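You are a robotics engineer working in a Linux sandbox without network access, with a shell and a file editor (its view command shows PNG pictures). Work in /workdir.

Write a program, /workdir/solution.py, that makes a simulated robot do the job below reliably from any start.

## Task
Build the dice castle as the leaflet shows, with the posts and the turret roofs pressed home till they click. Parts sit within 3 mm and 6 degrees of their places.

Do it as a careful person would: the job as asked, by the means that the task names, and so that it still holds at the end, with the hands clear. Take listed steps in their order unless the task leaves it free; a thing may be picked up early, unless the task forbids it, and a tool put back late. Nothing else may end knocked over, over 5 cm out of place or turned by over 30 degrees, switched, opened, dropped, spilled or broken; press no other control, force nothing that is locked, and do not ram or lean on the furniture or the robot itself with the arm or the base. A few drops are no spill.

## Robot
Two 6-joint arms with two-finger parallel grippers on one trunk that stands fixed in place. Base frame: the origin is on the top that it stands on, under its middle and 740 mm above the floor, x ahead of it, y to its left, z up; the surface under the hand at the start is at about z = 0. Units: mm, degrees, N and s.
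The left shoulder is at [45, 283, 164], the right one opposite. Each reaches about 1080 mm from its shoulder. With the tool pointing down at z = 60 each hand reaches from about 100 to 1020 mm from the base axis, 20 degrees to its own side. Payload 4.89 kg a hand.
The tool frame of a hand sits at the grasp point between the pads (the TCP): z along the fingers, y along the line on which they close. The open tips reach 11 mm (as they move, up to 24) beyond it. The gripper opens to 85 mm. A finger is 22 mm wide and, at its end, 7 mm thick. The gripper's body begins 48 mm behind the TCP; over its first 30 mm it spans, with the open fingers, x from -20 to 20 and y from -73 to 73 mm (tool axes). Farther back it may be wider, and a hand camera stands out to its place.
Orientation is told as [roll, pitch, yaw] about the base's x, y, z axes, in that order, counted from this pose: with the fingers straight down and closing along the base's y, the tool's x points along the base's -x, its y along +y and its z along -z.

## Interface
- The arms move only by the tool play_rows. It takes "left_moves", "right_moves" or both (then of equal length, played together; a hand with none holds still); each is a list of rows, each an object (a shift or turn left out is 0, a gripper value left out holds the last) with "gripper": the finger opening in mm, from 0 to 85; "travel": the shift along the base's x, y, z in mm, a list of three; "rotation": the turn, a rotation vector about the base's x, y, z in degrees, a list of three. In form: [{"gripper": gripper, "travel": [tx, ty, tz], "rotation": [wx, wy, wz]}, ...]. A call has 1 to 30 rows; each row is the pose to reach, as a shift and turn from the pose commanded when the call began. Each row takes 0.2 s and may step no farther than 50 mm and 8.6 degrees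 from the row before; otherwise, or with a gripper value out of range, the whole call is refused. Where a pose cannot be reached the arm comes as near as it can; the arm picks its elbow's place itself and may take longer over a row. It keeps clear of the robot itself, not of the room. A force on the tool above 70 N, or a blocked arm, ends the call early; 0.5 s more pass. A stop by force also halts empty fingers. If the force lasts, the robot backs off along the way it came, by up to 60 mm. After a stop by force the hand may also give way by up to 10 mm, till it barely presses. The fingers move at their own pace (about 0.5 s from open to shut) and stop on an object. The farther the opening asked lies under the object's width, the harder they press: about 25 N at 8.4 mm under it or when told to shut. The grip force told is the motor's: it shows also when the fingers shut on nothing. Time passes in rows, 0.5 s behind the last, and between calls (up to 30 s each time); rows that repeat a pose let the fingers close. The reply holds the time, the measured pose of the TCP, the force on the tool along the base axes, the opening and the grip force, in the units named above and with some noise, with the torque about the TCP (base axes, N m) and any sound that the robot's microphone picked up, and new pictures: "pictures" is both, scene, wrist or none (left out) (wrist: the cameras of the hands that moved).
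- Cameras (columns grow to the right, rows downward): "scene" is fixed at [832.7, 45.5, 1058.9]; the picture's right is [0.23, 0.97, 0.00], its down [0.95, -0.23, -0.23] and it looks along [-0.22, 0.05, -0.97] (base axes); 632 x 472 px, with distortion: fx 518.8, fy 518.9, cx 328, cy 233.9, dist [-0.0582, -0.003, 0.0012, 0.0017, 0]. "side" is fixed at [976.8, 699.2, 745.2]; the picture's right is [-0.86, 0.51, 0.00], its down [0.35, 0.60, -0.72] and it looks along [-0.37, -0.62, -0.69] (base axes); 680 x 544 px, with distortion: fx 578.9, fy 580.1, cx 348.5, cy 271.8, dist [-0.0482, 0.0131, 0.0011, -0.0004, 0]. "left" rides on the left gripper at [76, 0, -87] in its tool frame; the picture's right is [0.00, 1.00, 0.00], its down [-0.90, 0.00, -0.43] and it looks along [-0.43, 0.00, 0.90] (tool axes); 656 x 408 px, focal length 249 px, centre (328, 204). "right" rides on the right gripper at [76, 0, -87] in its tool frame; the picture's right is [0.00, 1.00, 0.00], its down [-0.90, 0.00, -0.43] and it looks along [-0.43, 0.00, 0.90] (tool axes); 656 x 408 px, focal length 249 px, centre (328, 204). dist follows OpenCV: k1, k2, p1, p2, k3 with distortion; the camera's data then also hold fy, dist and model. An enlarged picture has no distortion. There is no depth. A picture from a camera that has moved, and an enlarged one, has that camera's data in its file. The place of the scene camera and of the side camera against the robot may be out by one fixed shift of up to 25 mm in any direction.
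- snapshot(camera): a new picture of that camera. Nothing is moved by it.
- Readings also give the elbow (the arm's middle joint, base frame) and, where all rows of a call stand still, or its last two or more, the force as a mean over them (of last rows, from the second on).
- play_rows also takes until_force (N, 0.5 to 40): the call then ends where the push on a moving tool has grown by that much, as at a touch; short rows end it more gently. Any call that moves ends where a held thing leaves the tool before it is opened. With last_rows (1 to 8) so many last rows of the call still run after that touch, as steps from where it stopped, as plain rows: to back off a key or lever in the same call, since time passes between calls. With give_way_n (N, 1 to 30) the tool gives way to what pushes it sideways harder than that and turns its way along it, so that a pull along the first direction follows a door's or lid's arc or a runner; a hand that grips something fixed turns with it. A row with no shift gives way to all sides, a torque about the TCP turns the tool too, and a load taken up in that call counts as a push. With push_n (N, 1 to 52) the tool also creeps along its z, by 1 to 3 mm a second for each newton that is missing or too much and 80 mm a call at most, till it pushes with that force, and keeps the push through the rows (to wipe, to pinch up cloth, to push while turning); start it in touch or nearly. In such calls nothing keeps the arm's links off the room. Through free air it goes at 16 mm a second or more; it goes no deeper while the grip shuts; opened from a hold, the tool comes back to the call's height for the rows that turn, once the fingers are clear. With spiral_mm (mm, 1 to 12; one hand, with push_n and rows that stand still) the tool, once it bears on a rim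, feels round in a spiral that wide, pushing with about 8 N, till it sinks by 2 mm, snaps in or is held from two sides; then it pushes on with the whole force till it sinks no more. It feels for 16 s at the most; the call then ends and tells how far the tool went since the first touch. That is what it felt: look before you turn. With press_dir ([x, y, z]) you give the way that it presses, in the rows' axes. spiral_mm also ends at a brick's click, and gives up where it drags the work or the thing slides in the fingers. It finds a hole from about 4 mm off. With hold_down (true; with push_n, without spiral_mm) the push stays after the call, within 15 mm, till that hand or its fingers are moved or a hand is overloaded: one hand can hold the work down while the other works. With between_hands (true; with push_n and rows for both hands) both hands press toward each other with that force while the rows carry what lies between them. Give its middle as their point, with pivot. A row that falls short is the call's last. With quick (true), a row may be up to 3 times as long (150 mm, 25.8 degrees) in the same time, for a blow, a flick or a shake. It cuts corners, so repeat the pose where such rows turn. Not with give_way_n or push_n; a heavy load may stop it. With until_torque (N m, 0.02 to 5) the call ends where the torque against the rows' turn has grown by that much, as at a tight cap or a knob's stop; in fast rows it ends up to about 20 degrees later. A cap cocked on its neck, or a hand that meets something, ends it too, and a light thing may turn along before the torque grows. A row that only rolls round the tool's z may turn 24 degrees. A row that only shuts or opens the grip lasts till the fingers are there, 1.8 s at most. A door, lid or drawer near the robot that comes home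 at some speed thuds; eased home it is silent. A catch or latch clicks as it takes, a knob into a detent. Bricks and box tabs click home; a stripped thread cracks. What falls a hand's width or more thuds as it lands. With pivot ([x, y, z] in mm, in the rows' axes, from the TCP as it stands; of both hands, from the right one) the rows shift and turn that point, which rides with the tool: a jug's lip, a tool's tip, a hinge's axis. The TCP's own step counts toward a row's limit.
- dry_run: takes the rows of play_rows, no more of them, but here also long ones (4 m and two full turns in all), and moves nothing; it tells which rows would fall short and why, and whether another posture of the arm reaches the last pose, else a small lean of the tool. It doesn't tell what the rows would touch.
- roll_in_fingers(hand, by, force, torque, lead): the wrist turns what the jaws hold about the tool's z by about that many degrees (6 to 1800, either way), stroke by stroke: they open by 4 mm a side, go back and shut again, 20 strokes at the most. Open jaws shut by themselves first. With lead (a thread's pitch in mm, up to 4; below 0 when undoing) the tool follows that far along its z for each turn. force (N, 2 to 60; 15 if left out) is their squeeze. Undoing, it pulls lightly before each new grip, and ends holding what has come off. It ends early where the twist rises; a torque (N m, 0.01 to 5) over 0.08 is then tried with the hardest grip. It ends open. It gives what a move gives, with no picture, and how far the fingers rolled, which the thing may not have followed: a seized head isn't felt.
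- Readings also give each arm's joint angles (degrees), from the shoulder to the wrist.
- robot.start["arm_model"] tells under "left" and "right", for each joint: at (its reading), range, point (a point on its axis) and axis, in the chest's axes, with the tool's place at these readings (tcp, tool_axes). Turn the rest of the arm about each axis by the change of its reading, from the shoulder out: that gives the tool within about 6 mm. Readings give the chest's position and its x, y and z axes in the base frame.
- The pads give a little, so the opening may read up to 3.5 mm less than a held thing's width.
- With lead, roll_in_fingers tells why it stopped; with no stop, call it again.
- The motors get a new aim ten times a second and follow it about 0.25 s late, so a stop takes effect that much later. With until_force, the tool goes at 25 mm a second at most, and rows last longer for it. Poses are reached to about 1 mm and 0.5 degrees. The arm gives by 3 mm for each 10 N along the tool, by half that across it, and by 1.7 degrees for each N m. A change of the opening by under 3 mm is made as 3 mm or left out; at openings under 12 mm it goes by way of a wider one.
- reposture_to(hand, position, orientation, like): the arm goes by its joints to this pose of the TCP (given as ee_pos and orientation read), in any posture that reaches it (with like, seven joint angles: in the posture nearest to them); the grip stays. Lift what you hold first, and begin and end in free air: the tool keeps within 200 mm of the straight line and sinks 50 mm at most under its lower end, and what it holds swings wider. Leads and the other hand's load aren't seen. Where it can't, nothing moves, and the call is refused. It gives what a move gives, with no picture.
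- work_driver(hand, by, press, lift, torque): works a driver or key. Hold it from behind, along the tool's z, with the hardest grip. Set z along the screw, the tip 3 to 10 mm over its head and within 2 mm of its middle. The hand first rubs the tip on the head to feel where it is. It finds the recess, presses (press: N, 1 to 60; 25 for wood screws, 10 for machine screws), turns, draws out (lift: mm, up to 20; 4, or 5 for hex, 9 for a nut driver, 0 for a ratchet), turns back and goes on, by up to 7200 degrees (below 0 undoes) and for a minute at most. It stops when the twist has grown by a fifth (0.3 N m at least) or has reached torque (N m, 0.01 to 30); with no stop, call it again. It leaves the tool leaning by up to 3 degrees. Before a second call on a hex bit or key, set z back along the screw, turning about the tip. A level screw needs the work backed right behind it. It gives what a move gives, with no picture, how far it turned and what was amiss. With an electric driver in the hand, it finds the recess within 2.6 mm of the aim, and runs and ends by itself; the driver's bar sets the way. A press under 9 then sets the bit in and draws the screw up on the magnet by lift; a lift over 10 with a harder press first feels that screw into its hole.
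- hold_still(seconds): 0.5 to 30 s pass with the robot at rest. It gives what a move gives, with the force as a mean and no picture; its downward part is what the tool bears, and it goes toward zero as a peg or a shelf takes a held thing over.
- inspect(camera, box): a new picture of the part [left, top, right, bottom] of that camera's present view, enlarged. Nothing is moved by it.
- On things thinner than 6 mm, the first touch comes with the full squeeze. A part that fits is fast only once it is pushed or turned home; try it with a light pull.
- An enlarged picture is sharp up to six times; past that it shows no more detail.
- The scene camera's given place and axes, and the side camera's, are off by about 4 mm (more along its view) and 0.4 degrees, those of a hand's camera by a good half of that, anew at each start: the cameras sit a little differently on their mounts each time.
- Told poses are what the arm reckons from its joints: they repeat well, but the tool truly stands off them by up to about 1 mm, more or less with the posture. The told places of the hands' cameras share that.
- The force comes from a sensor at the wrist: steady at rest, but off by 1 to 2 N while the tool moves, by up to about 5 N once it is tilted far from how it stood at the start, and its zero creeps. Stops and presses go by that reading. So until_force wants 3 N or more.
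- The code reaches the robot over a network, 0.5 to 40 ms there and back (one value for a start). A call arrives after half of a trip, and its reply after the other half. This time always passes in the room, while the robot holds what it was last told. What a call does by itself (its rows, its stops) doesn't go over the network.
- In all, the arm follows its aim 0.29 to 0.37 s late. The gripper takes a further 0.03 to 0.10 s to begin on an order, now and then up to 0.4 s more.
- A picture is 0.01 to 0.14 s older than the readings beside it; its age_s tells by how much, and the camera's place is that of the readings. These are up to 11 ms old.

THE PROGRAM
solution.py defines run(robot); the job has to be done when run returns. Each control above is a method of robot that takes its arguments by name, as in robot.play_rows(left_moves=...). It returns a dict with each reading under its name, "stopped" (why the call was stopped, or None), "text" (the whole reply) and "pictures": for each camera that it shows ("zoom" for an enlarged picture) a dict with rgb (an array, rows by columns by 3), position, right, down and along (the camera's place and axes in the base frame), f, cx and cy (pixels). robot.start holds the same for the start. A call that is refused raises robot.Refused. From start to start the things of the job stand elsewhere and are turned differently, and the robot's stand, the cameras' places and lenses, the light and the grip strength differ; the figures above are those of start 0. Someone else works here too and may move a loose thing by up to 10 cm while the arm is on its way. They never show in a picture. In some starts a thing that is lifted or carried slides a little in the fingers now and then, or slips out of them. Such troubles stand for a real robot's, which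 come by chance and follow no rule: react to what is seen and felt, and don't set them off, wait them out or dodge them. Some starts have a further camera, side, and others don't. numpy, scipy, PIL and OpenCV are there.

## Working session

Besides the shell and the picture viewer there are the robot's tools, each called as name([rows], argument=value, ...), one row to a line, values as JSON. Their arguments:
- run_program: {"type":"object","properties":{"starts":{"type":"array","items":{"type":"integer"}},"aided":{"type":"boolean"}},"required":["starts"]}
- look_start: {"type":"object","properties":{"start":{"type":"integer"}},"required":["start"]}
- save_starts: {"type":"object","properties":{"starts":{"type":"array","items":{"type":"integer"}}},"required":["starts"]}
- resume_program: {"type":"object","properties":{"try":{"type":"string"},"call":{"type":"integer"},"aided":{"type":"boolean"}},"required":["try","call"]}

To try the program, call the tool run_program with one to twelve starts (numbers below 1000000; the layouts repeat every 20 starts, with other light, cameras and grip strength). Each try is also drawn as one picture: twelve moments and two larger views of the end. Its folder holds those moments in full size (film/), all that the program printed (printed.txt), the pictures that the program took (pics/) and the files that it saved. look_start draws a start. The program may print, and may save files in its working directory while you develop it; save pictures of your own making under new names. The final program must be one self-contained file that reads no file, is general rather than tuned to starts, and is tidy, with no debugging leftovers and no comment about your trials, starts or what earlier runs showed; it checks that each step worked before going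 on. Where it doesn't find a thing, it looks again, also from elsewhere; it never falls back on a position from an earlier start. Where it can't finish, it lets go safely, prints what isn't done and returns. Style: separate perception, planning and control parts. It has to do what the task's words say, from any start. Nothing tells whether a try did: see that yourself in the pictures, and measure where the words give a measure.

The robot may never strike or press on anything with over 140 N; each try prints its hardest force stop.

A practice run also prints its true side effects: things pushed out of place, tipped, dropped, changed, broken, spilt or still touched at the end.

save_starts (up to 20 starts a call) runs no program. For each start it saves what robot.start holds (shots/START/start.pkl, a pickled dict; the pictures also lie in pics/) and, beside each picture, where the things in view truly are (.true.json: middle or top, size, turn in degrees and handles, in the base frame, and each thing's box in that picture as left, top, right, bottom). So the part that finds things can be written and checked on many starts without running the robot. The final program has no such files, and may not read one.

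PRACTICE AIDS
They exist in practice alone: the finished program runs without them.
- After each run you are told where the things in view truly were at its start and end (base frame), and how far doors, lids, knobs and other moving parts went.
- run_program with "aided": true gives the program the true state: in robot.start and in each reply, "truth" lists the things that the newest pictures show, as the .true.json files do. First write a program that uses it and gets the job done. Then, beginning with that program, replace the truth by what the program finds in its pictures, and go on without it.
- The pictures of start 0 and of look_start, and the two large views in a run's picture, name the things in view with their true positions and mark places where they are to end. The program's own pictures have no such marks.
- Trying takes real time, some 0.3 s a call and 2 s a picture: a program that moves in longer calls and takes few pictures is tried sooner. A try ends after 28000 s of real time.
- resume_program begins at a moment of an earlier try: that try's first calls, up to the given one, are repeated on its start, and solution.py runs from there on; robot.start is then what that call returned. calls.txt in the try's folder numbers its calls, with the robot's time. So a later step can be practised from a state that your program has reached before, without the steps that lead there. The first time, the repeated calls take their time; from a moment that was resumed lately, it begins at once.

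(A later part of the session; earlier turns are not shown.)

```bash
cd /workdir; cat src/f_plan.py src/g_choose.py
```

```text
# ======================================================================================
# Planning: the arms' kinematics, free room, and routes
# ======================================================================================

class Kinematics:
    """Closed-form model of one six-joint arm; a left arm is handled as a mirrored right one."""

    def __init__(self, model, chest):
        point, axis = np.array(model["point"]) + chest, np.array(model["axis"])
        self.mirror = np.diag([1.0, np.sign(axis[0][2]), 1.0, 1.0])
        self.foot = apply(self.mirror, point[0])
        self.limits = np.delete(np.array(model["range"]), 2, axis=0)
        across = lambda a, b, along: np.linalg.norm(np.cross(point[a] - point[b], unit(axis[along])))
        self.upper, self.fore, self.neck = across(3, 1, 1), across(4, 3, 1), across(6, 5, 6)
        self.offset = abs((point[5] - point[0]) @ axis[1])
        self.shoulder = abs((point[1] - point[0]) @ axis[1])
        self.tool = abs((np.array(model["tcp"]) + chest - point[5]) @ axis[6])

    def joints(self, pose):
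        """Joint angles for a tool pose with the elbow up, or None where it is out of reach."""
        pose = self.mirror @ pose @ np.diag([1.0, self.mirror[1, 1], 1.0, 1.0])
        x_tool, z_tool = pose[:3, 0], pose[:3, 2]
        wrist = pose[:3, 3] - self.tool * z_tool - self.foot
        radius = np.hypot(wrist[0], wrist[1])
        if radius <= self.offset:
            return None
        pan = np.arctan2(wrist[1], wrist[0]) - np.arcsin(self.offset / radius)
        out, inward = np.array([np.cos(pan), np.sin(pan), 0]), np.array([-np.sin(pan), np.cos(pan), 0])
        swing = np.arccos(np.clip(z_tool @ inward, -1, 1))
        neck = unit(np.cross(z_tool, inward))
        knuckle = wrist - self.neck * neck
        reach, height = knuckle @ out, knuckle[2]
        bend = (reach ** 2 + height ** 2 - self.upper ** 2 - self.fore ** 2) / (2 * self.upper * self.fore)
        if abs(bend) >= 1:
            return None
        elbow = np.arccos(bend)
        lift = np.arctan2(reach, height) - np.arctan2(self.fore * np.sin(elbow), self.upper + self.fore * bend)
        pitch = lift + elbow - np.arctan2(-neck[2], neck @ out)
        roll = np.arctan2(x_tool @ np.cross(neck, z_tool), -x_tool @ neck)
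        angles = np.degrees([pan, lift, elbow, pitch, swing, roll])
        angles[3] = (angles[3] - self.limits[3, 0]) % 360 + self.limits[3, 0]
        return angles

    def chain(self, angles):
        """The tool pose and the corners of the arm's links, from the shoulder to the wrist."""
        pan, lift, elbow, pitch, swing, roll = np.radians(angles)
        out, inward = np.array([np.cos(pan), np.sin(pan), 0]), np.array([-np.sin(pan), np.cos(pan), 0])
        lean = lambda angle: out * np.sin(angle) + Z * np.cos(angle)
        neck = lean(lift + elbow - pitch + np.pi / 2)
        bend = self.foot + self.upper * lean(lift)
        knuckle = bend + self.fore * lean(lift + elbow)
        wrist = knuckle + self.offset * inward + self.neck * neck
        z_tool = inward * np.cos(swing) + np.cross(inward, neck) * np.sin(swing)
        x_tool = np.cross(neck, z_tool) * np.sin(roll) - neck * np.cos(roll)
        pose = frame(wrist + self.tool * z_tool, np.column_stack([x_tool, np.cross(z_tool, x_tool), z_tool]))
        corners = [self.foot + self.shoulder * inward, bend + self.shoulder * inward, bend, knuckle,
                   knuckle + self.offset * inward, wrist]
        return self.mirror @ pose @ np.diag([1.0, self.mirror[1, 1], 1.0, 1.0]), apply(self.mirror, corners)

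    def reach(self, pose):
        """Joint angles for a pose that keeps well off the limits and singularities, else None."""
        angles = self.joints(pose)
        if angles is None or np.any(angles < self.limits[:, 0] + 5) or np.any(angles > self.limits[:, 1] - 5):
            return None
        return angles if angles[2] > 22 and 18 < angles[4] < 162 else None


@functools.lru_cache(maxsize=None)
def rod_shape(length, radius):
    return Shape([lathe([(radius, -0.8 * radius), (radius, length + 0.8 * radius)], sides=8)])


def fingertip(opening):
    """How far the finger tips reach beyond the TCP."""
    return float(np.sqrt(57.5 ** 2 - (opening / 2 - 5.7) ** 2) - 33)


@functools.lru_cache(maxsize=None)
def hand_shape(opening, with_camera=True):
    half, tip = opening / 2, fingertip(opening)
    solids = [box((-20, 20), (-74, 74), (-100, -48)), lathe([(41, -300), (41, -97)], sides=12)]
    if with_camera:
        solids.append(box((36, 103), (-17, 17), (-137, -81)))
    for side in (-1, 1):
        across = lambda inner, outer: (side * inner, side * outer)
        solids += [box((-11, 11), across(half, half + 7.5), (tip - 37.5, tip)),
                   box((-9, 9), across(half + 7, half + 14), (tip - 40, tip - 6)),
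                   box((-14.5, 14.5), across(half + 2, half + 34), (tip - 54, tip - 36)),
                   box((-20, 20), across(half + 2, half / 2 + 55), (-52, tip - 48))]
    return Shape(solids, skin_step=10)


class Body:
    """An arm at some joint angles: its links as rows of balls, its hand, and the thing in it (posed in the tool)."""

    BALLS = (3, 11, 3, 11, 4, 3, 2)
    UPPER_ARM, WRIST = np.s_[:14], np.s_[28:]

    def __init__(self, kinematics, angles, opening, load=None):
        self.kinematics, self.angles, self.opening, self.load = kinematics, angles, opening, load
        self.tool, (shoulder, upper, elbow, fore, knuckle, wrist) = kinematics.chain(angles)
        inward = unit(upper - elbow)
        self.links = [(shoulder - 50 * inward, shoulder + 22 * inward, 62), (shoulder, upper, 62),
                      (upper + 10 * inward, elbow, 60), (elbow, fore, 46), (fore - 20 * inward, knuckle, 44),
                      (knuckle, wrist, 44), (wrist, wrist - 15 * self.tool[:3, 2], 44)]
        self.centres = np.vstack([start + np.outer(np.arange(count) / (count - 1), end - start)
                                  for (start, end, _), count in zip(self.links, self.BALLS)])
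        self.radii = np.repeat([radius for _, _, radius in self.links], self.BALLS)
        self.solids = [(hand_shape(round(opening)), self.tool)] + ([(load.shape, self.tool @ load.pose)] if load else [])

    def at(self, pose):
        """The same arm with its tool at that pose, or None where it can't reach."""
        angles = self.kinematics.reach(pose)
        return None if angles is None else self.bent(angles)

    def bent(self, angles):
        return Body(self.kinematics, angles, self.opening, self.load)

    def holding(self, opening, load=None):
        return Body(self.kinematics, self.angles, opening, load)

    def skin(self):
        return np.vstack([apply(pose, shape.skin) for shape, pose in self.solids])

    def screens(self, own_camera=False):
        """The arm as (shape, pose) pairs that stand in a camera's way."""
        rods = [(rod_shape(round(float(np.linalg.norm(end - start))), radius), shift(*start) @ align(Z, end - start))
                for start, end, radius in self.links]
        return [(hand_shape(round(self.opening), not own_camera), self.tool)] + rods

    def gap_to(self, other, cap):
        """The free distance to the other arm; links keep farther apart than hands."""
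        links = np.min(cdist(self.centres, other.centres) - self.radii[:, None] - other.radii)
        if links > 400:
            return cap
        hands = [np.min(cdist(a.skin[::3], b.centres) - b.radii) for a, b in ((self, other), (other, self))]
        tips = [shape.clearance(apply(inverse(pose), other.skin), cap + 5) for shape, pose in self.solids]
        return min(links - 30, min(hands) - 20, min(tips) - 5)


class Room:
    """What an arm has to keep clear of: the table, the things on it, and the other arm."""

    def __init__(self, mat, leaflet, things, other=None):
        self.mat, self.other = mat, other
        self.board = apply(leaflet.pose, leaflet.shape.skin) if leaflet else np.full((1, 3), 1e4)
        self.points = np.vstack([apply(thing.pose, thing.shape.skin) for thing in things] + [self.board])
        self.tree, self.board_tree = cKDTree(self.points), cKDTree(self.board)

    def gap_of(self, shape, pose, cap):
        """The free distance (at most cap) between a posed shape and the table or anything on it."""
        corners = apply(pose, shape.vertices)
        low, high = corners.min(axis=0) - cap, corners.max(axis=0) + cap
        gap = min(cap, np.min(corners[:, 2] - self.mat.height(corners)) + 0.7) if low[2] < MAT_THICKNESS else cap
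        near = self.points[np.all((self.points > low) & (self.points < high), axis=1)]
        return shape.clearance(apply(inverse(pose), near), gap) if gap > 0 else gap

    def gap(self, body, cap):
        """The free distance (at most cap) round an arm, less the extra room that its links need."""
        centres, radii = body.centres[body.UPPER_ARM.stop:], body.radii[body.UPPER_ARM.stop:]
        distances = np.minimum(self.tree.query(centres, distance_upper_bound=80 + cap)[0], centres[:, 2] - MAT_THICKNESS)
        hand, own = apply(body.tool, body.solids[0][0].vertices), np.s_[:body.WRIST.start + 3]
        gap = min(cap, np.min(distances - radii) - 10, np.min(cdist(hand, body.centres[own]) - body.radii[own]))
        for shape, pose in body.solids:
            gap = self.gap_of(shape, pose, gap) if gap > 0 else gap
        return min(gap, body.gap_to(self.other, gap)) if self.other and gap > 0 else gap

    def brush(self, body):
        """How far the upper arm comes into the room that it should leave to the leaflet."""
        distances = self.board_tree.query(body.centres[body.UPPER_ARM], distance_upper_bound=100)[0]
        return max(0.0, np.max(body.radii[body.UPPER_ARM] + 8 - distances))

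    def passable(self, body, corners, margin=14):
        """Whether joint-wise moves through these corners keep the margin, or near the ends what the ends have."""
        ends = [body.bent(corners[0]), body.bent(corners[-1])]
        gaps, brush = [self.gap(end, margin) for end in ends], max(self.brush(end) for end in ends)
        stops = between(corners, 16)
        for index in np.random.default_rng(0).permutation(len(stops)):
            moved = body.bent(stops[index])
            need = min([margin] + [gap + 0.15 * max(gap_between(moved.tool, end.tool)[0] - 15, 0)
                                   for gap, end in zip(gaps, ends)]) - 1.5
            if self.brush(moved) > brush + 3 or self.gap(moved, margin) < need:
                return False
        return True

    def route(self, body, goal):
        """Joint angles to go through, from where the arm is to the goal pose; None if no way is found.

        Long ways lead over the top of everything, since things may have been moved since they were seen.
        """
        end = body.at(goal)
        if end is None:
            return None
        raised = lambda body, z: body.kinematics.reach(shift(z=max(z - body.skin[:, 2].min(), 0)) @ body.tool)
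        ways = [[raised(body, z), raised(end, z)] for z in (165, 205, 270, 340)]
        is_short = np.hypot(*(goal - body.tool)[:2, 3]) < 40 and gap_between(goal, body.tool)[1] < 20
        ways.insert(0 if is_short else len(ways), [])
        dice = np.random.default_rng(0)
        for _ in range(60):
            middle = (body.angles + end.angles) / 2 + dice.normal((0, -10, -5, 0, 0, 0), (12, 12, 15, 25, 25, 50))
            ways.append([raised(body, dice.uniform(150, 330)), body.kinematics.reach(body.kinematics.chain(middle)[0]),
                         raised(end, dice.uniform(150, 330))])
        for way in ways:
            corners = [body.angles] + [corner for corner in way if corner is not None] + [end.angles]
            if self.passable(body, corners):
                return corners
        return None


JOINT_LEVERS = np.radians([600, 550, 450, 250, 200, 90])    # about how far the hand moves for a degree of each


def stride(start, end):
    """Roughly how far the hand and the links move between two sets of joint angles."""
    return float(np.abs(end - start) @ JOINT_LEVERS)


def between(corners, step):
    """Joint angles along a route, about a step apart."""
    return [start + share * (end - start) for start, end in zip(corners, corners[1:])
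            for share in np.linspace(0, 1, int(stride(start, end) / step) + 2)]


def keeps_off(body, others, gap):
    return all(body.gap_to(other, gap) >= gap for other in others)


def parking_places(body, room):
    """Free postures high over an arm's own end of the mat, the nearest first."""
    side = np.sign(body.centres[0, 1])
    places = [body.at(shift(*room.mat.spot(x, side * y, z)) @ HAND_DOWN)
              for x, y, z in itertools.product((-0.8, 0, 0.8), (0.55, 0.8, 1.05, 1.3), (270, 350))]
    places = sorted(filter(None, places), key=lambda place: stride(body.angles, place.angles))
    return (place for place in places if room.brush(place) == 0 and room.gap(place, 30) >= 30)


# ======================================================================================
# Planning: how to hold a part, how to get it to its seat, and where to look from
# ======================================================================================

Hold = collections.namedtuple("Hold", "width opening tool cost")        # tool: the tool's pose in the part's frame
Reach = collections.namedtuple("Reach", "side hold pose cost")          # pose: the part's, as the hand meets it
HOVER = 55                                                              # how far from a grip the hand stops to look


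@functools.lru_cache(maxsize=None)
def holds(kind):
    """Every way to hold a part: each grip at each lean and depth, with the camera on either side."""
    found = []
    for (rank, grip), lean, side in itertools.product(enumerate(kind.grips), range(-165, 181, 15), (1, -1)):
        opening = int(np.clip(grip.width + 14, 28, 85))
        pointing, closing = apply(turn(grip.closing, lean), grip.pointing), side * np.asarray(grip.closing)
        for shallow, depth in enumerate(grip.depths):
            tool = frame(grip.middle + (depth - fingertip(grip.width)) * pointing,
                         np.column_stack([np.cross(closing, pointing), closing, pointing]))
            if hand_shape(opening).clearance(apply(inverse(tool), kind.shape.skin), 5) > 4:
                found.append(Hold(grip.width, opening, tool, rank + 0.4 * shallow + 0.1 * abs(lean) / 90))
    return found


def lean_cost(tool):
    return (np.degrees(np.arccos(np.clip(-tool[..., 2, 2], -1, 1))) / 55) ** 2


def posture_cost(room, body):
    """Straining postures cost more; one that may touch the leaflet is the last resort."""
    brush = room.brush(body)
    strain = max(abs(body.angles[5]) - 100, 0) / 100 + max(45 - body.angles[2], 0) / 30
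    return strain + (0.15 * brush if brush < 8 else 12 + 0.3 * brush if brush < 45 else np.inf)


class Meetings:
    """The ways in which the hands can meet a part at a pose (or its twins), to take it or to leave it there.

    Swivels are the turns about the vertical that the closing fingers may give a part that is taken.
    """

    def __init__(self, room, bodies, kind, pose, rise, swivels=(0,), preferred=None):
        self.room, self.bodies, self.kind, self.pose, self.rise = room, bodies, kind, pose, rise
        twins = [pose @ symmetry for symmetry in kind.symmetries]
        if kind.turns > 4 and abs(pose[2, 2]) < 0.9:        # a round thing on its side is held with y level
            twins = [pose @ turn(Z, np.degrees(np.arctan2(pose[2, 1], pose[2, 0])) + half) for half in (0, 180)]
        centre = apply(pose, kind.shape.centre)
        self.poses = np.array([nudged(twin, np.array([0, 0, 0, 0, 0, angle]), centre)
                               for angle in swivels for twin in twins])
        self.swivels = np.repeat(swivels, len(twins))
        self.costs = np.array([lean_cost(self.poses @ hold.tool) for hold in holds(kind)])
        self.costs += (self.swivels != 0) * 1.5 + np.abs(self.swivels) / 30
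        if preferred is not None:
            self.costs += [0.002 * gap_between(twin, preferred)[1] for twin in self.poses]
        self._best = {}

    def bound(self, index):
        return self.costs[index].min()

    def best(self, side, index):
        """The cheapest Reach for a hand with the hold of that number, or None."""
        if (side, index) not in self._best:
            best, hold = None, holds(self.kind)[index]
            for twin in np.argsort(self.costs[index]):
                if best and self.costs[index, twin] > best.cost - 0.2:
                    break
                tool = self.poses[twin] @ hold.tool
                if tool[2, 2] < 0.1 and not (self.swivels[twin] and self._fouls(hold, tool)):
                    cost = self.costs[index, twin] + self.effort(side, hold, tool)
                    best = Reach(side, hold, self.poses[twin], cost) if cost < (best.cost if best else np.inf) else best
            self._best[side, index] = best
        return self._best[side, index]

    def _fouls(self, hold, tool):
        return hand_shape(hold.opening).clearance(apply(inverse(tool) @ self.pose, self.kind.shape.skin), 4) < 3

    def effort(self, side, hold, tool):
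        """The cost of the posture; infinite unless the open hand can come and go and the part can rise freely."""
        if self.room.gap_of(hand_shape(hold.width), tool, 2) < 1.4:
            return np.inf
        costs = []
        for opening, stop in ((hold.opening, tool), (hold.opening, tool @ shift(z=-HOVER)),
                              (hold.width, shift(z=self.rise) @ tool), (hold.width, shift(z=self.rise / 2) @ tool),
                              (hold.opening, tool @ shift(z=-12)), (hold.opening, tool @ shift(z=-30))):
            body = self.bodies[side].holding(opening).at(stop)
            gap = self.room.gap(body, 6) if body else 0
            if gap < 1.4:
                return np.inf
            costs.append(posture_cost(self.room, body) + 0.08 * (6 - gap))
        return max(costs)


Plan = collections.namedtuple("Plan", "cost take give receive leave stops_over", defaults=(None, None, None, False))


def plan_carry(source, target, limit=np.inf):
    """One hand takes the part and leaves it at the target."""
    best, options = None, holds(source.kind)
    bounds = [hold.cost + source.bound(index) + target.bound(index) for index, hold in enumerate(options)]
    for index, side in itertools.product(np.argsort(bounds), source.bodies):
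        if bounds[index] >= (best.cost if best else limit):
            break
        take = source.best(side, index)
        leave = take and target.best(side, index)
        if leave and (cost := take.cost + leave.cost + take.hold.cost) < (best.cost if best else limit):
            best = Plan(cost, take, leave=leave)
    return best


def plan_regrip(source, target, limit):
    """One hand puts the part down on a free spot of the mat, from which it can be carried to the target."""
    best = None
    for pose in itertools.islice(stopovers(source.kind, source.pose, source.room), 48):
        stopover = Meetings(source.room, source.bodies, source.kind, pose, source.rise)
        first = plan_carry(source, stopover, limit - 4)
        onward = first and plan_carry(stopover, target, limit - 4 - first.cost)
        if onward:
            best = first._replace(cost=first.cost + onward.cost + 4, stops_over=True)
            limit = best.cost - 1
    return best


def stopovers(kind, pose, room):
    """Poses on free spots of the mat, the nearest first, in which a part rests as it does now, or upright."""
    rests = [rest for rest, shape in kind.rests if shape is kind.shape]
    likeness = lambda rest: max((pose @ symmetry)[2, :3] @ rest[2, :3] for symmetry in kind.symmetries)
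    rests = [max(rests, key=likeness)] + [rest for rest in rests if rest[2, 2] > 0.99 > likeness(rest)]
    spots = [room.mat.spot(x, y) for x in (-0.4, 0, 0.4) for y in np.linspace(-0.75, 0.75, 11)]
    freedom = np.minimum(room.tree.query(spots)[0] - kind.shape.radius, 60)
    merits = freedom - 0.1 * np.linalg.norm(spots - pose[:3, 3], axis=1)
    for index, rest, heading in itertools.product(np.argsort(-merits), rests, range(0, 360, 45)):
        if freedom[index] > 12:
            rest = turn(Z, heading) @ rest
            x, y, _ = apply(rest, kind.shape.centre)
            yield shift(*spots[index] - (x, y, apply(rest, kind.shape.vertices)[:, 2].min())) @ rest


def plan_handover(source, target):
    """One hand takes the part and hands it to the other in free air, which leaves it at the target."""
    kind, bodies = source.kind, source.bodies
    reaches = lambda meetings: sorted(filter(None, itertools.starmap(
        meetings.best, itertools.product(bodies, range(len(holds(kind)))))), key=lambda r: r.cost + r.hold.cost)
    pairs = [(take.cost + take.hold.cost + leave.cost + leave.hold.cost, take, leave)
             for take, leave in itertools.product(reaches(source)[:60], reaches(target)[:60]) if take.side != leave.side]
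    for cost, take, leave in sorted(pairs, key=lambda pair: pair[0])[:400]:
        for symmetry in kind.symmetries:
            giving = take.hold._replace(tool=symmetry @ take.hold.tool)
            pose = hands_agree(giving, leave.hold) and meeting_pose(source.room, bodies, take.side, giving, leave)
            if isinstance(pose, np.ndarray):
                return Plan(cost + 3, take, take._replace(pose=pose @ symmetry), leave._replace(pose=pose), leave)
    return None


def hands_agree(giving, taking):
    """Whether two hands can hold a part together, and come and go, without touching."""
    if angle_between(giving.tool[:3, 2], taking.tool[:3, 2]) < 70:
        return False
    stages = [(giving.width, 0, taking.opening, 20), (giving.width, 0, taking.opening, 0),
              (giving.width, 0, taking.width, 0), (giving.opening, 0, taking.width, 0),
              (giving.opening, 20, taking.width, 0)]
    return all(hand_shape(first).clearance(apply(shift(z=a) @ inverse(giving.tool) @ taking.tool @ shift(z=-b),
                                                 hand_shape(second).skin), 10) > 6.5 for first, a, second, b in stages)


def meeting_pose(room, bodies, side, giving, leave):
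    """A part's pose in free air at which both hands can hold it, coming from above and from their own sides."""
    a, b = -giving.tool[:3, 2], -leave.hold.tool[:3, 2]
    across = unit(a - b)
    up = unit(a + b + 1e-3 * giving.tool[:3, 0])
    upright = frame(axes=np.array([np.cross(across, up), across, up]))
    options, spots = [], [room.mat.spot(x, y, 270) for x in (0, 0.7) for y in (0, -0.25, 0.25)]
    for spot, heading, lean in itertools.product(spots, (0, 30, -30, 60, -60), (0, -30, 30, -60)):
        pose = shift(*spot) @ turn(Y, lean) @ turn(Z, heading + (0 if side == "left" else 180)) @ upright
        pair = [[bodies[hand].holding(hold.opening).at(pose @ hold.tool @ shift(z=-back)) for back in (0, HOVER)]
                for hand, hold in ((side, giving), (leave.side, leave.hold))]
        every = pair[0] + pair[1]
        if all(every) and all(room.gap(body, 25) > 24 for body in every) and pair[0][0].gap_to(pair[1][0], 5) > 2:
            options.append((sum(posture_cost(room, body) + lean_cost(body.tool) for body in every), len(options), pose))
    return min(options)[2] if options else None


def viewpoints(body, mount, target, directions, distances):
    """Postures (the easiest first) that put the camera at these directions and distances from a target.

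    The target then shows in the part of the picture that the fingers leave free.
    """
    options = []
    for (rank, direction), (step, distance) in itertools.product(enumerate(directions), enumerate(distances)):
        for dip, roll in itertools.product((4, 15, 26), range(0, 360, 30)):
            camera = shift(*(target + distance * direction)) @ align(Z, -direction) @ turn(Z, roll) @ turn(X, -dip)
            tool = camera @ inverse(mount)
            angles = body.kinematics.reach(tool) if tool[2, 2] < 0.1 else None
            if angles is not None:
                cost = lean_cost(tool) + stride(body.angles, angles) / 700 + 0.3 * (rank + step) + abs(dip - 15) / 40
                options.append((cost, len(options), angles))
    return (body.bent(angles) for _, _, angles in sorted(options))


def bearing(azimuth, elevation):
    return apply(turn(Z, azimuth) @ turn(Y, -elevation), X)
```

```bash
cd /workdir; cat src/h_control.py src/i_job.py src/j_survey.py
```

```text
# ======================================================================================
# Control: one arm with its gripper and camera
# ======================================================================================

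class Setback(Exception):
    """Something did not go as planned; the job looks again and retries."""


class NoWay(Setback):
    """An arm can't get to where it is wanted."""


class Lost(Setback):
    """A thing isn't where it was last seen."""

    def __init__(self, thing):
        super().__init__(f"the {thing.kind.name} isn't where it was")
        self.thing = thing


def camera_pose(picture):
    axes = np.column_stack([picture["right"], picture["down"], picture["along"]])
    return frame(picture["position"], Rotation.from_matrix(axes).as_matrix())


def fixed_view(picture, screens):
    """The view of a camera that stands in the room, freed of its distortion."""
    lens = np.array([[picture["f"], 0, picture["cx"] - 0.5], [0, picture["f"], picture["cy"] - 0.5], [0, 0, 1]])
    rgb = cv2.undistort(picture["rgb"], lens, np.array(picture.get("dist", np.zeros(5)), float))
    return View({**picture, "rgb": rgb}, camera_pose(picture), mat_colour([picture]), screens)


def eased(rows):
    """Shares of the way, row by row, that start and end gently; rows is the count needed at full speed."""
    count = int(np.ceil(rows)) + 2
    speeds = np.minimum(np.minimum(np.arange(count) + 1, count - np.arange(count)) / 2.5, 1)
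    return np.cumsum(speeds) / speeds.sum()


class Link:
    """The calls to the robot, and its latest readings."""

    def __init__(self, robot):
        self.robot, self.readings = robot, robot.start

    def call(self, name, **arguments):
        try:
            reply = getattr(self.robot, name)(**arguments)
        except self.robot.Refused as refusal:
            raise Setback(f"the robot refused a call: {refusal}") from refusal
        if "left_ee_pos" in reply:
            self.readings = reply
        return reply


class Arm:
    """Rows are reckoned from the measured pose, so each move also takes up the error that the last one left."""

    ROW_MM, ROW_DEGREES = 44, 7.6

    def __init__(self, link, side):
        self.link, self.side, start = link, side, link.readings
        self.kinematics = Kinematics(start["arm_model"][side], np.array(start["chest position"]))
        picture = start["pictures"][side]
        self.mount = inverse(self.pose) @ camera_pose(picture)
        self.lens = View(picture, np.eye(4), None)
        self.mat_colour = mat_colour([picture])
        self.load = None        # the Thing in the fingers, posed in the tool's frame

    def reading(self, name):
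        return self.link.readings[f"{self.side}_{name}"]

    @property
    def pose(self):
        axes = Rotation.from_euler("xyz", self.reading("orientation"), degrees=True).as_matrix()
        return frame(self.reading("ee_pos"), axes) @ HAND_DOWN

    @property
    def body(self):
        angles = self.kinematics.joints(self.pose)
        angles = np.delete(self.reading("joint angles"), 2) if angles is None else angles
        return Body(self.kinematics, angles, float(np.clip(self.reading("width"), 0, 85)), self.load)

    def play(self, poses, opening=None, **options):
        origin = self.pose
        rows = [{"travel": (pose[:3, 3] - origin[:3, 3]).tolist(), "rotation": turn_between(origin, pose).tolist()}
                for pose in poses]
        if opening is not None:
            rows[0]["gripper"] = float(opening)
        reply = self.link.call("play_rows", **{f"{self.side}_moves": rows}, **options)
        if self.load and self.reading("width") < 1:
            name, self.load = self.load.kind.name, None
            raise Setback(f"the {name} left the fingers")
        if reply["stopped"] and not options:
            raise Setback(f"the {self.side} arm was stopped: {reply['stopped']}")
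        return reply

    def _rows(self, path):
        """Eased rows along a path, which gives a pose for each share of the way."""
        shares = np.linspace(0, 1, 25)
        poses = [path(share) for share in shares]
        steps = [max(mm / self.ROW_MM, degrees / self.ROW_DEGREES) + 1e-6
                 for mm, degrees in map(gap_between, poses, poses[1:])]
        progress = np.concatenate([[0], np.cumsum(steps)])
        legs = int(progress[-1] // 18) + 1
        return [[path(np.interp((leg + share) / legs * progress[-1], progress, shares))
                 for share in eased(progress[-1] / legs)] for leg in range(legs)]

    def follow(self, corners, opening=None):
        """Moves joint-wise through the corners of a route."""
        rows = []
        for start, end in zip(corners, corners[1:]):
            if np.abs(end - start).max() > 0.05:
                for leg in self._rows(lambda share: self.kinematics.chain(start + share * (end - start))[0]):
                    if rows and (len(rows) + len(leg) > 29 or max(gap_between(self.pose, p)[1] for p in leg) > 170):
                        self.play(rows, opening)
                        rows = []
                    rows += leg
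        self.play(rows or [self.pose], opening)

    def line(self, goal, opening=None):
        start = self.pose
        for leg in self._rows(lambda share: blend(start, goal, share)):
            self.play(leg, opening)

    def settle(self, goal, point=(0, 0, 0), within=0.25):
        """Goes to a pose nearby and works off the joints' friction, judged at a point of the tool's frame."""
        self.line(goal)
        for _ in range(4):
            if np.linalg.norm((apply(goal, point) - apply(self.pose, point))[:2]) < within:
                break
            self.play([goal])

    def feel(self, goal, newtons):
        """Moves straight toward a pose till something pushes back; returns the reply."""
        start = self.pose
        count = int(np.clip(gap_between(start, goal)[0] / 5, 2, 29))
        return self.play([blend(start, goal, (row + 1) / count) for row in range(count)], until_force=newtons)

    def press(self, newtons, rows=8, **options):
        """Pushes straight down with a force; returns the reply."""
        return self.play([self.pose] * rows, push_n=newtons, press_dir=[0, 0, -1], **options)

    def grip(self, opening):
        self.play([self.pose] * 2, opening)
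        return self.reading("width")

    def look(self, points, screens):
        """An enlarged picture that holds these points, as far as they are in the camera's view."""
        tool, lens = self.pose, self.lens
        pixels = np.clip(lens.project(apply(inverse(tool @ self.mount), points)), 0, lens.size)
        low, high = pixels.min(axis=0), pixels.max(axis=0)
        size = lens.size * np.clip(np.max((high - low + 12) / lens.size), 1 / 6, 1)
        corner = np.clip((low + high - size) / 2, 0, lens.size - size)
        box = [int(value) for value in (*corner, *np.minimum(np.ceil(corner + size), lens.size))]
        picture = self.link.call("inspect", camera=self.side, box=box)["pictures"]["zoom"]
        view = View(picture, tool @ self.mount, self.mat_colour, self.body.screens(own_camera=True)[:1] + screens)
        view.side, view.tool = self.side, tool
        return view


# ======================================================================================
# The job: moving both arms about, and keeping track of the things
# ======================================================================================

class Scene:
    """What is known to be on the table."""

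    def __init__(self, mat, leaflet):
        self.mat, self.leaflet = mat, leaflet
        self.castle, self.loose, self.holders = [], [], []      # the castle's first thing is its base
        self.unknown = []                                       # space that may hold things not yet found

    def things(self, *without):
        return [thing for thing in self.castle + self.loose + self.holders if thing not in without]

    def room(self, other=None, without=()):
        return Room(self.mat, self.leaflet, self.things(*without) + self.unknown, other)

    def seat(self, step):
        return self.castle[0].pose @ step.seat

    def move_castle(self, pose):
        motion = levelled(pose, MAT_THICKNESS + BASE_HEIGHT) @ inverse(self.castle[0].pose)
        for thing in self.castle:
            thing.pose = motion @ thing.pose

    def add(self, sighting):
        thing = sighting.thing
        if thing.kind is STAND:
            self.holders.append(thing)
        else:
            self.loose.append(thing)
            thing.stands = sighting.stands
            if thing.stands:
                self.holders.append(Thing(STAND, thing.pose, thing.kind.holder))

    def bounds(self):
        """The corners of the space in which the kit may lie."""
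        corners = [self.mat.spot(x, y) for x in (-1, 1) for y in (-1, 1)]
        return np.min(corners, axis=0) - (140, 60, MAT_THICKNESS), np.max(corners, axis=0) + (50, 60, 135)

    def unknown_space(self, low, high):
        return Thing(STAND, np.eye(4), Shape([box(*zip(low, high))], skin_step=12))


class Crew:
    """Both arms; the one that is idle makes way for the one that works."""

    def __init__(self, link):
        self.link, self.scene = link, None
        self.arms = {side: Arm(link, side) for side in ("left", "right")}

    def other(self, arm):
        return self.arms["right" if arm.side == "left" else "left"]

    def nearest_first(self, point):
        return sorted(self.arms.values(), key=lambda arm: np.linalg.norm(point - arm.body.centres[0]))

    def travel(self, arm, goal, opening=None, onward=(), alone=False):
        """Takes an arm to a pose; onward are the poses that it will go on to. Alone, the other arm stays put."""
        body = arm.body.holding(max(opening or 0, arm.body.opening), arm.load)
        corners = self.scene.room(self.other(arm).body if alone else None).route(body, goal)
        if corners is None:
            raise NoWay(f"no free way for the {arm.side} arm")
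        if not alone:
            swept = [body.bent(angles) for angles in between(corners, 50)] + list(filter(None, map(body.at, onward)))
            if not keeps_off(self.other(arm).body, swept, 30):
                self.park(self.other(arm), swept)
        arm.follow(corners, opening)

    def park(self, arm, swept=()):
        """Takes an arm up and to its own side, clear of the given postures of the other."""
        room = self.scene.room(self.other(arm).body)
        for body in parking_places(arm.body, room):
            if keeps_off(body, swept, 30) and (corners := room.route(arm.body, body.tool)):
                return arm.follow(corners)
        raise NoWay(f"the {arm.side} arm can't make way")

    def aim(self, arm, points, directions, distances, beside=(), without=()):
        """Brings an arm's camera to see the points, from the first direction that allows it; tells if one did.

        With beside (postures of the other arm), that arm stays where it is.
        """
        room, target = self.scene.room(), (points.min(axis=0) + points.max(axis=0)) / 2
        screens = self.scene.things(*without) + [screen for body in beside[:1] for screen in body.screens()]
        screens += [self.scene.leaflet] if self.scene.leaflet else []
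        ways_tried = 0
        for body in viewpoints(arm.body, arm.mount, target, directions, distances):
            if room.brush(body) > 0 or room.gap(body, 20) < 20 or not keeps_off(body, beside, 20):
                continue
            if np.mean(covered(points, (body.tool @ arm.mount)[:3, 3], screens)) > 0.4:
                continue
            try:
                self.travel(arm, body.tool, alone=bool(beside))
                return True
            except NoWay:
                ways_tried += 1
                if ways_tried == 4:
                    break
        return False

    def look(self, arm, points):
        screens = self.other(arm).body.screens() + ([self.scene.leaflet] if self.scene.leaflet else [])
        return arm.look(points, screens)

    def look_round(self, points, azimuths, distance, elevation=60, without=(), arms=None):
        """Views of some points from several sides."""
        views = []
        for azimuth in azimuths:
            directions = [bearing(azimuth + aside, elevation + up) for up in (0, 12) for aside in (0, 25, -25)]
            for arm in arms or self.nearest_first(points.mean(axis=0)):
                if self.aim(arm, points, directions, (distance, 1.2 * distance), without=without):
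                    views.append(self.look(arm, points))
                    break
        return views

    def fixed_view(self, picture):
        return fixed_view(picture, [screen for arm in self.arms.values() for screen in arm.body.screens()])


# ======================================================================================
# The job: looking for the things
# ======================================================================================

def patch(centre, half, height):
    """Points that span a block of space standing on the mat."""
    return np.array(list(itertools.product((-half, 0, half), (-half, 0, half), (0, height)))) + (*centre[:2], MAT_THICKNESS)


class Surveyor:
    """Takes the cameras about and fills in the scene from what they show."""

    def __init__(self, crew):
        self.crew = crew

    def first_survey(self):
        """Finds the mat, the leaflet, the base and the parts, and calibrates the hand cameras on the base."""
        crew = self.crew
        overview = self._overview()
        scene = crew.scene
        scene.unknown = [scene.unknown_space(*scene.bounds())]
        views = []
        for azimuths in ((180, 90, 0, 270), (45, 135, 225, 315)):
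            views += self._sweep(azimuths)
            scene.mat = find_mat(views) or scene.mat
            if found := Search(views, scene.mat, *scene.bounds()).find({BASE: 1}):
                break
        else:
            raise Setback("the base isn't seen")
        base = found[0].thing
        views += [view for arm in crew.arms.values() for view in crew.look_round(
            apply(base.pose, base.shape.vertices), (45, 315) if arm.side == "left" else (135, 225), 300, 65, arms=[arm])]
        self._calibrate(views, base)
        scene.castle = [base]
        self._collect_kit(views)
        self._place_leaflet(overview, views)
        scene.unknown = []
        self.views = views

    def _overview(self):
        """Finds the mat and the leaflet in the room's camera, with the arms farther aside if need be."""
        crew = self.crew
        pictures = crew.link.readings["pictures"]
        for attempt in range(3):
            views = {name: crew.fixed_view(pictures[name]) for name in ("scene", "side") if name in pictures}
            mat, leaflet = find_mat(views.values()), find_leaflet(views["scene"])
            if mat and (leaflet is not None or attempt == 2):
                crew.scene = Scene(mat, None if leaflet is None else Thing(LEAFLET, leaflet))
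                return views["scene"]
            for arm in crew.arms.values():
                arm.line(shift(0, 60 * np.sign(arm.pose[1, 3]), 40) @ arm.pose)
            pictures = crew.link.call("snapshot", camera="scene")["pictures"]
        raise Setback("the mat isn't seen")

    def _sweep(self, azimuths):
        """Views of both halves of the mat."""
        mat, crew = self.crew.scene.mat, self.crew
        views = []
        for side, sign in (("left", 1), ("right", -1)):
            points = patch(mat.spot(-0.2, 0.52 * sign), 0.55 * mat.half[1], 100)
            views += crew.look_round(points, [sign * azimuth for azimuth in azimuths], 380, arms=[crew.arms[side]])
        return views

    def _calibrate(self, views, base):
        base.pose, mounts = calibrate(views, base, {side: arm.mount for side, arm in self.crew.arms.items()})
        base.pose = levelled(base.pose, MAT_THICKNESS + BASE_HEIGHT)
        for side, arm in self.crew.arms.items():
            arm.mount = mounts[side]
        for view in views:
            view.camera = view.tool @ mounts[view.side]

    def _place_leaflet(self, overview, views):
        """The room's camera stands off its told place; the kit tells by how much, and so where the leaflet is."""
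        scene = self.crew.scene
        kit = Fit(scene.things(), spread(13, 0.4), [overview], most=120, pivot=overview.camera[:3, 3])
        if scene.leaflet and kit.support > 0.4:
            overview.camera = inverse(kit.motion) @ overview.camera
            guess = Thing(LEAFLET, levelled(inverse(kit.motion) @ scene.leaflet.pose, 0))
            fit = Fit([guess], spread((8, 8, 1), (0.2, 0.2, 1.5)), [overview])
            scene.leaflet.pose = fit.pose if fit.support > 0.6 else guess.pose

    def _collect_kit(self, views):
        """The tall things come first, since they hide the others in part."""
        scene = self.crew.scene
        counts = collections.Counter(step.kind for step in STEPS)
        tall = {kind: count for kind, count in counts.items() if kind.slender}
        for wanted in (tall | {STAND: 2}, counts - collections.Counter(tall)):
            self._collect(Search(views, scene.mat, *scene.bounds(), scene.things()), wanted, standing=True)

    def _collect(self, search, wanted, standing=False):
        found = search.find({kind: count for kind, count in wanted.items() if count}, standing)
        for sighting in found:
            self.crew.scene.add(sighting)
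        return [sighting.thing for sighting in found]

    def search_near(self, kind, centre, half, height):
        """Looks for a thing round a place from several sides; adds it to the scene and returns it, or None."""
        scene = self.crew.scene
        points = patch(centre, half, height)
        scene.unknown = [scene.unknown_space(points.min(axis=0), points.max(axis=0))]
        try:
            views = self.crew.look_round(points, (30, 150, 270), max(210, 2.5 * half), 50)
        finally:
            scene.unknown = []
        self.views = views
        low, high = points.min(axis=0) - (10, 10, MAT_THICKNESS), points.max(axis=0) + 10
        search = Search(views, scene.mat, low, high, scene.things(), float(np.clip(half / 25, 1.5, 3)))
        return next(iter(self._collect(search, {kind: 1})), None)

    def examine(self, thing):
        """Takes a closer look at a loose thing; returns it as it is now found, or None."""
        self.crew.scene.loose.remove(thing)
        top = apply(thing.pose, thing.shape.vertices)[:, 2].max()
        return self.search_near(thing.kind, thing.centre, thing.shape.radius + 12, max(top, 45))
```

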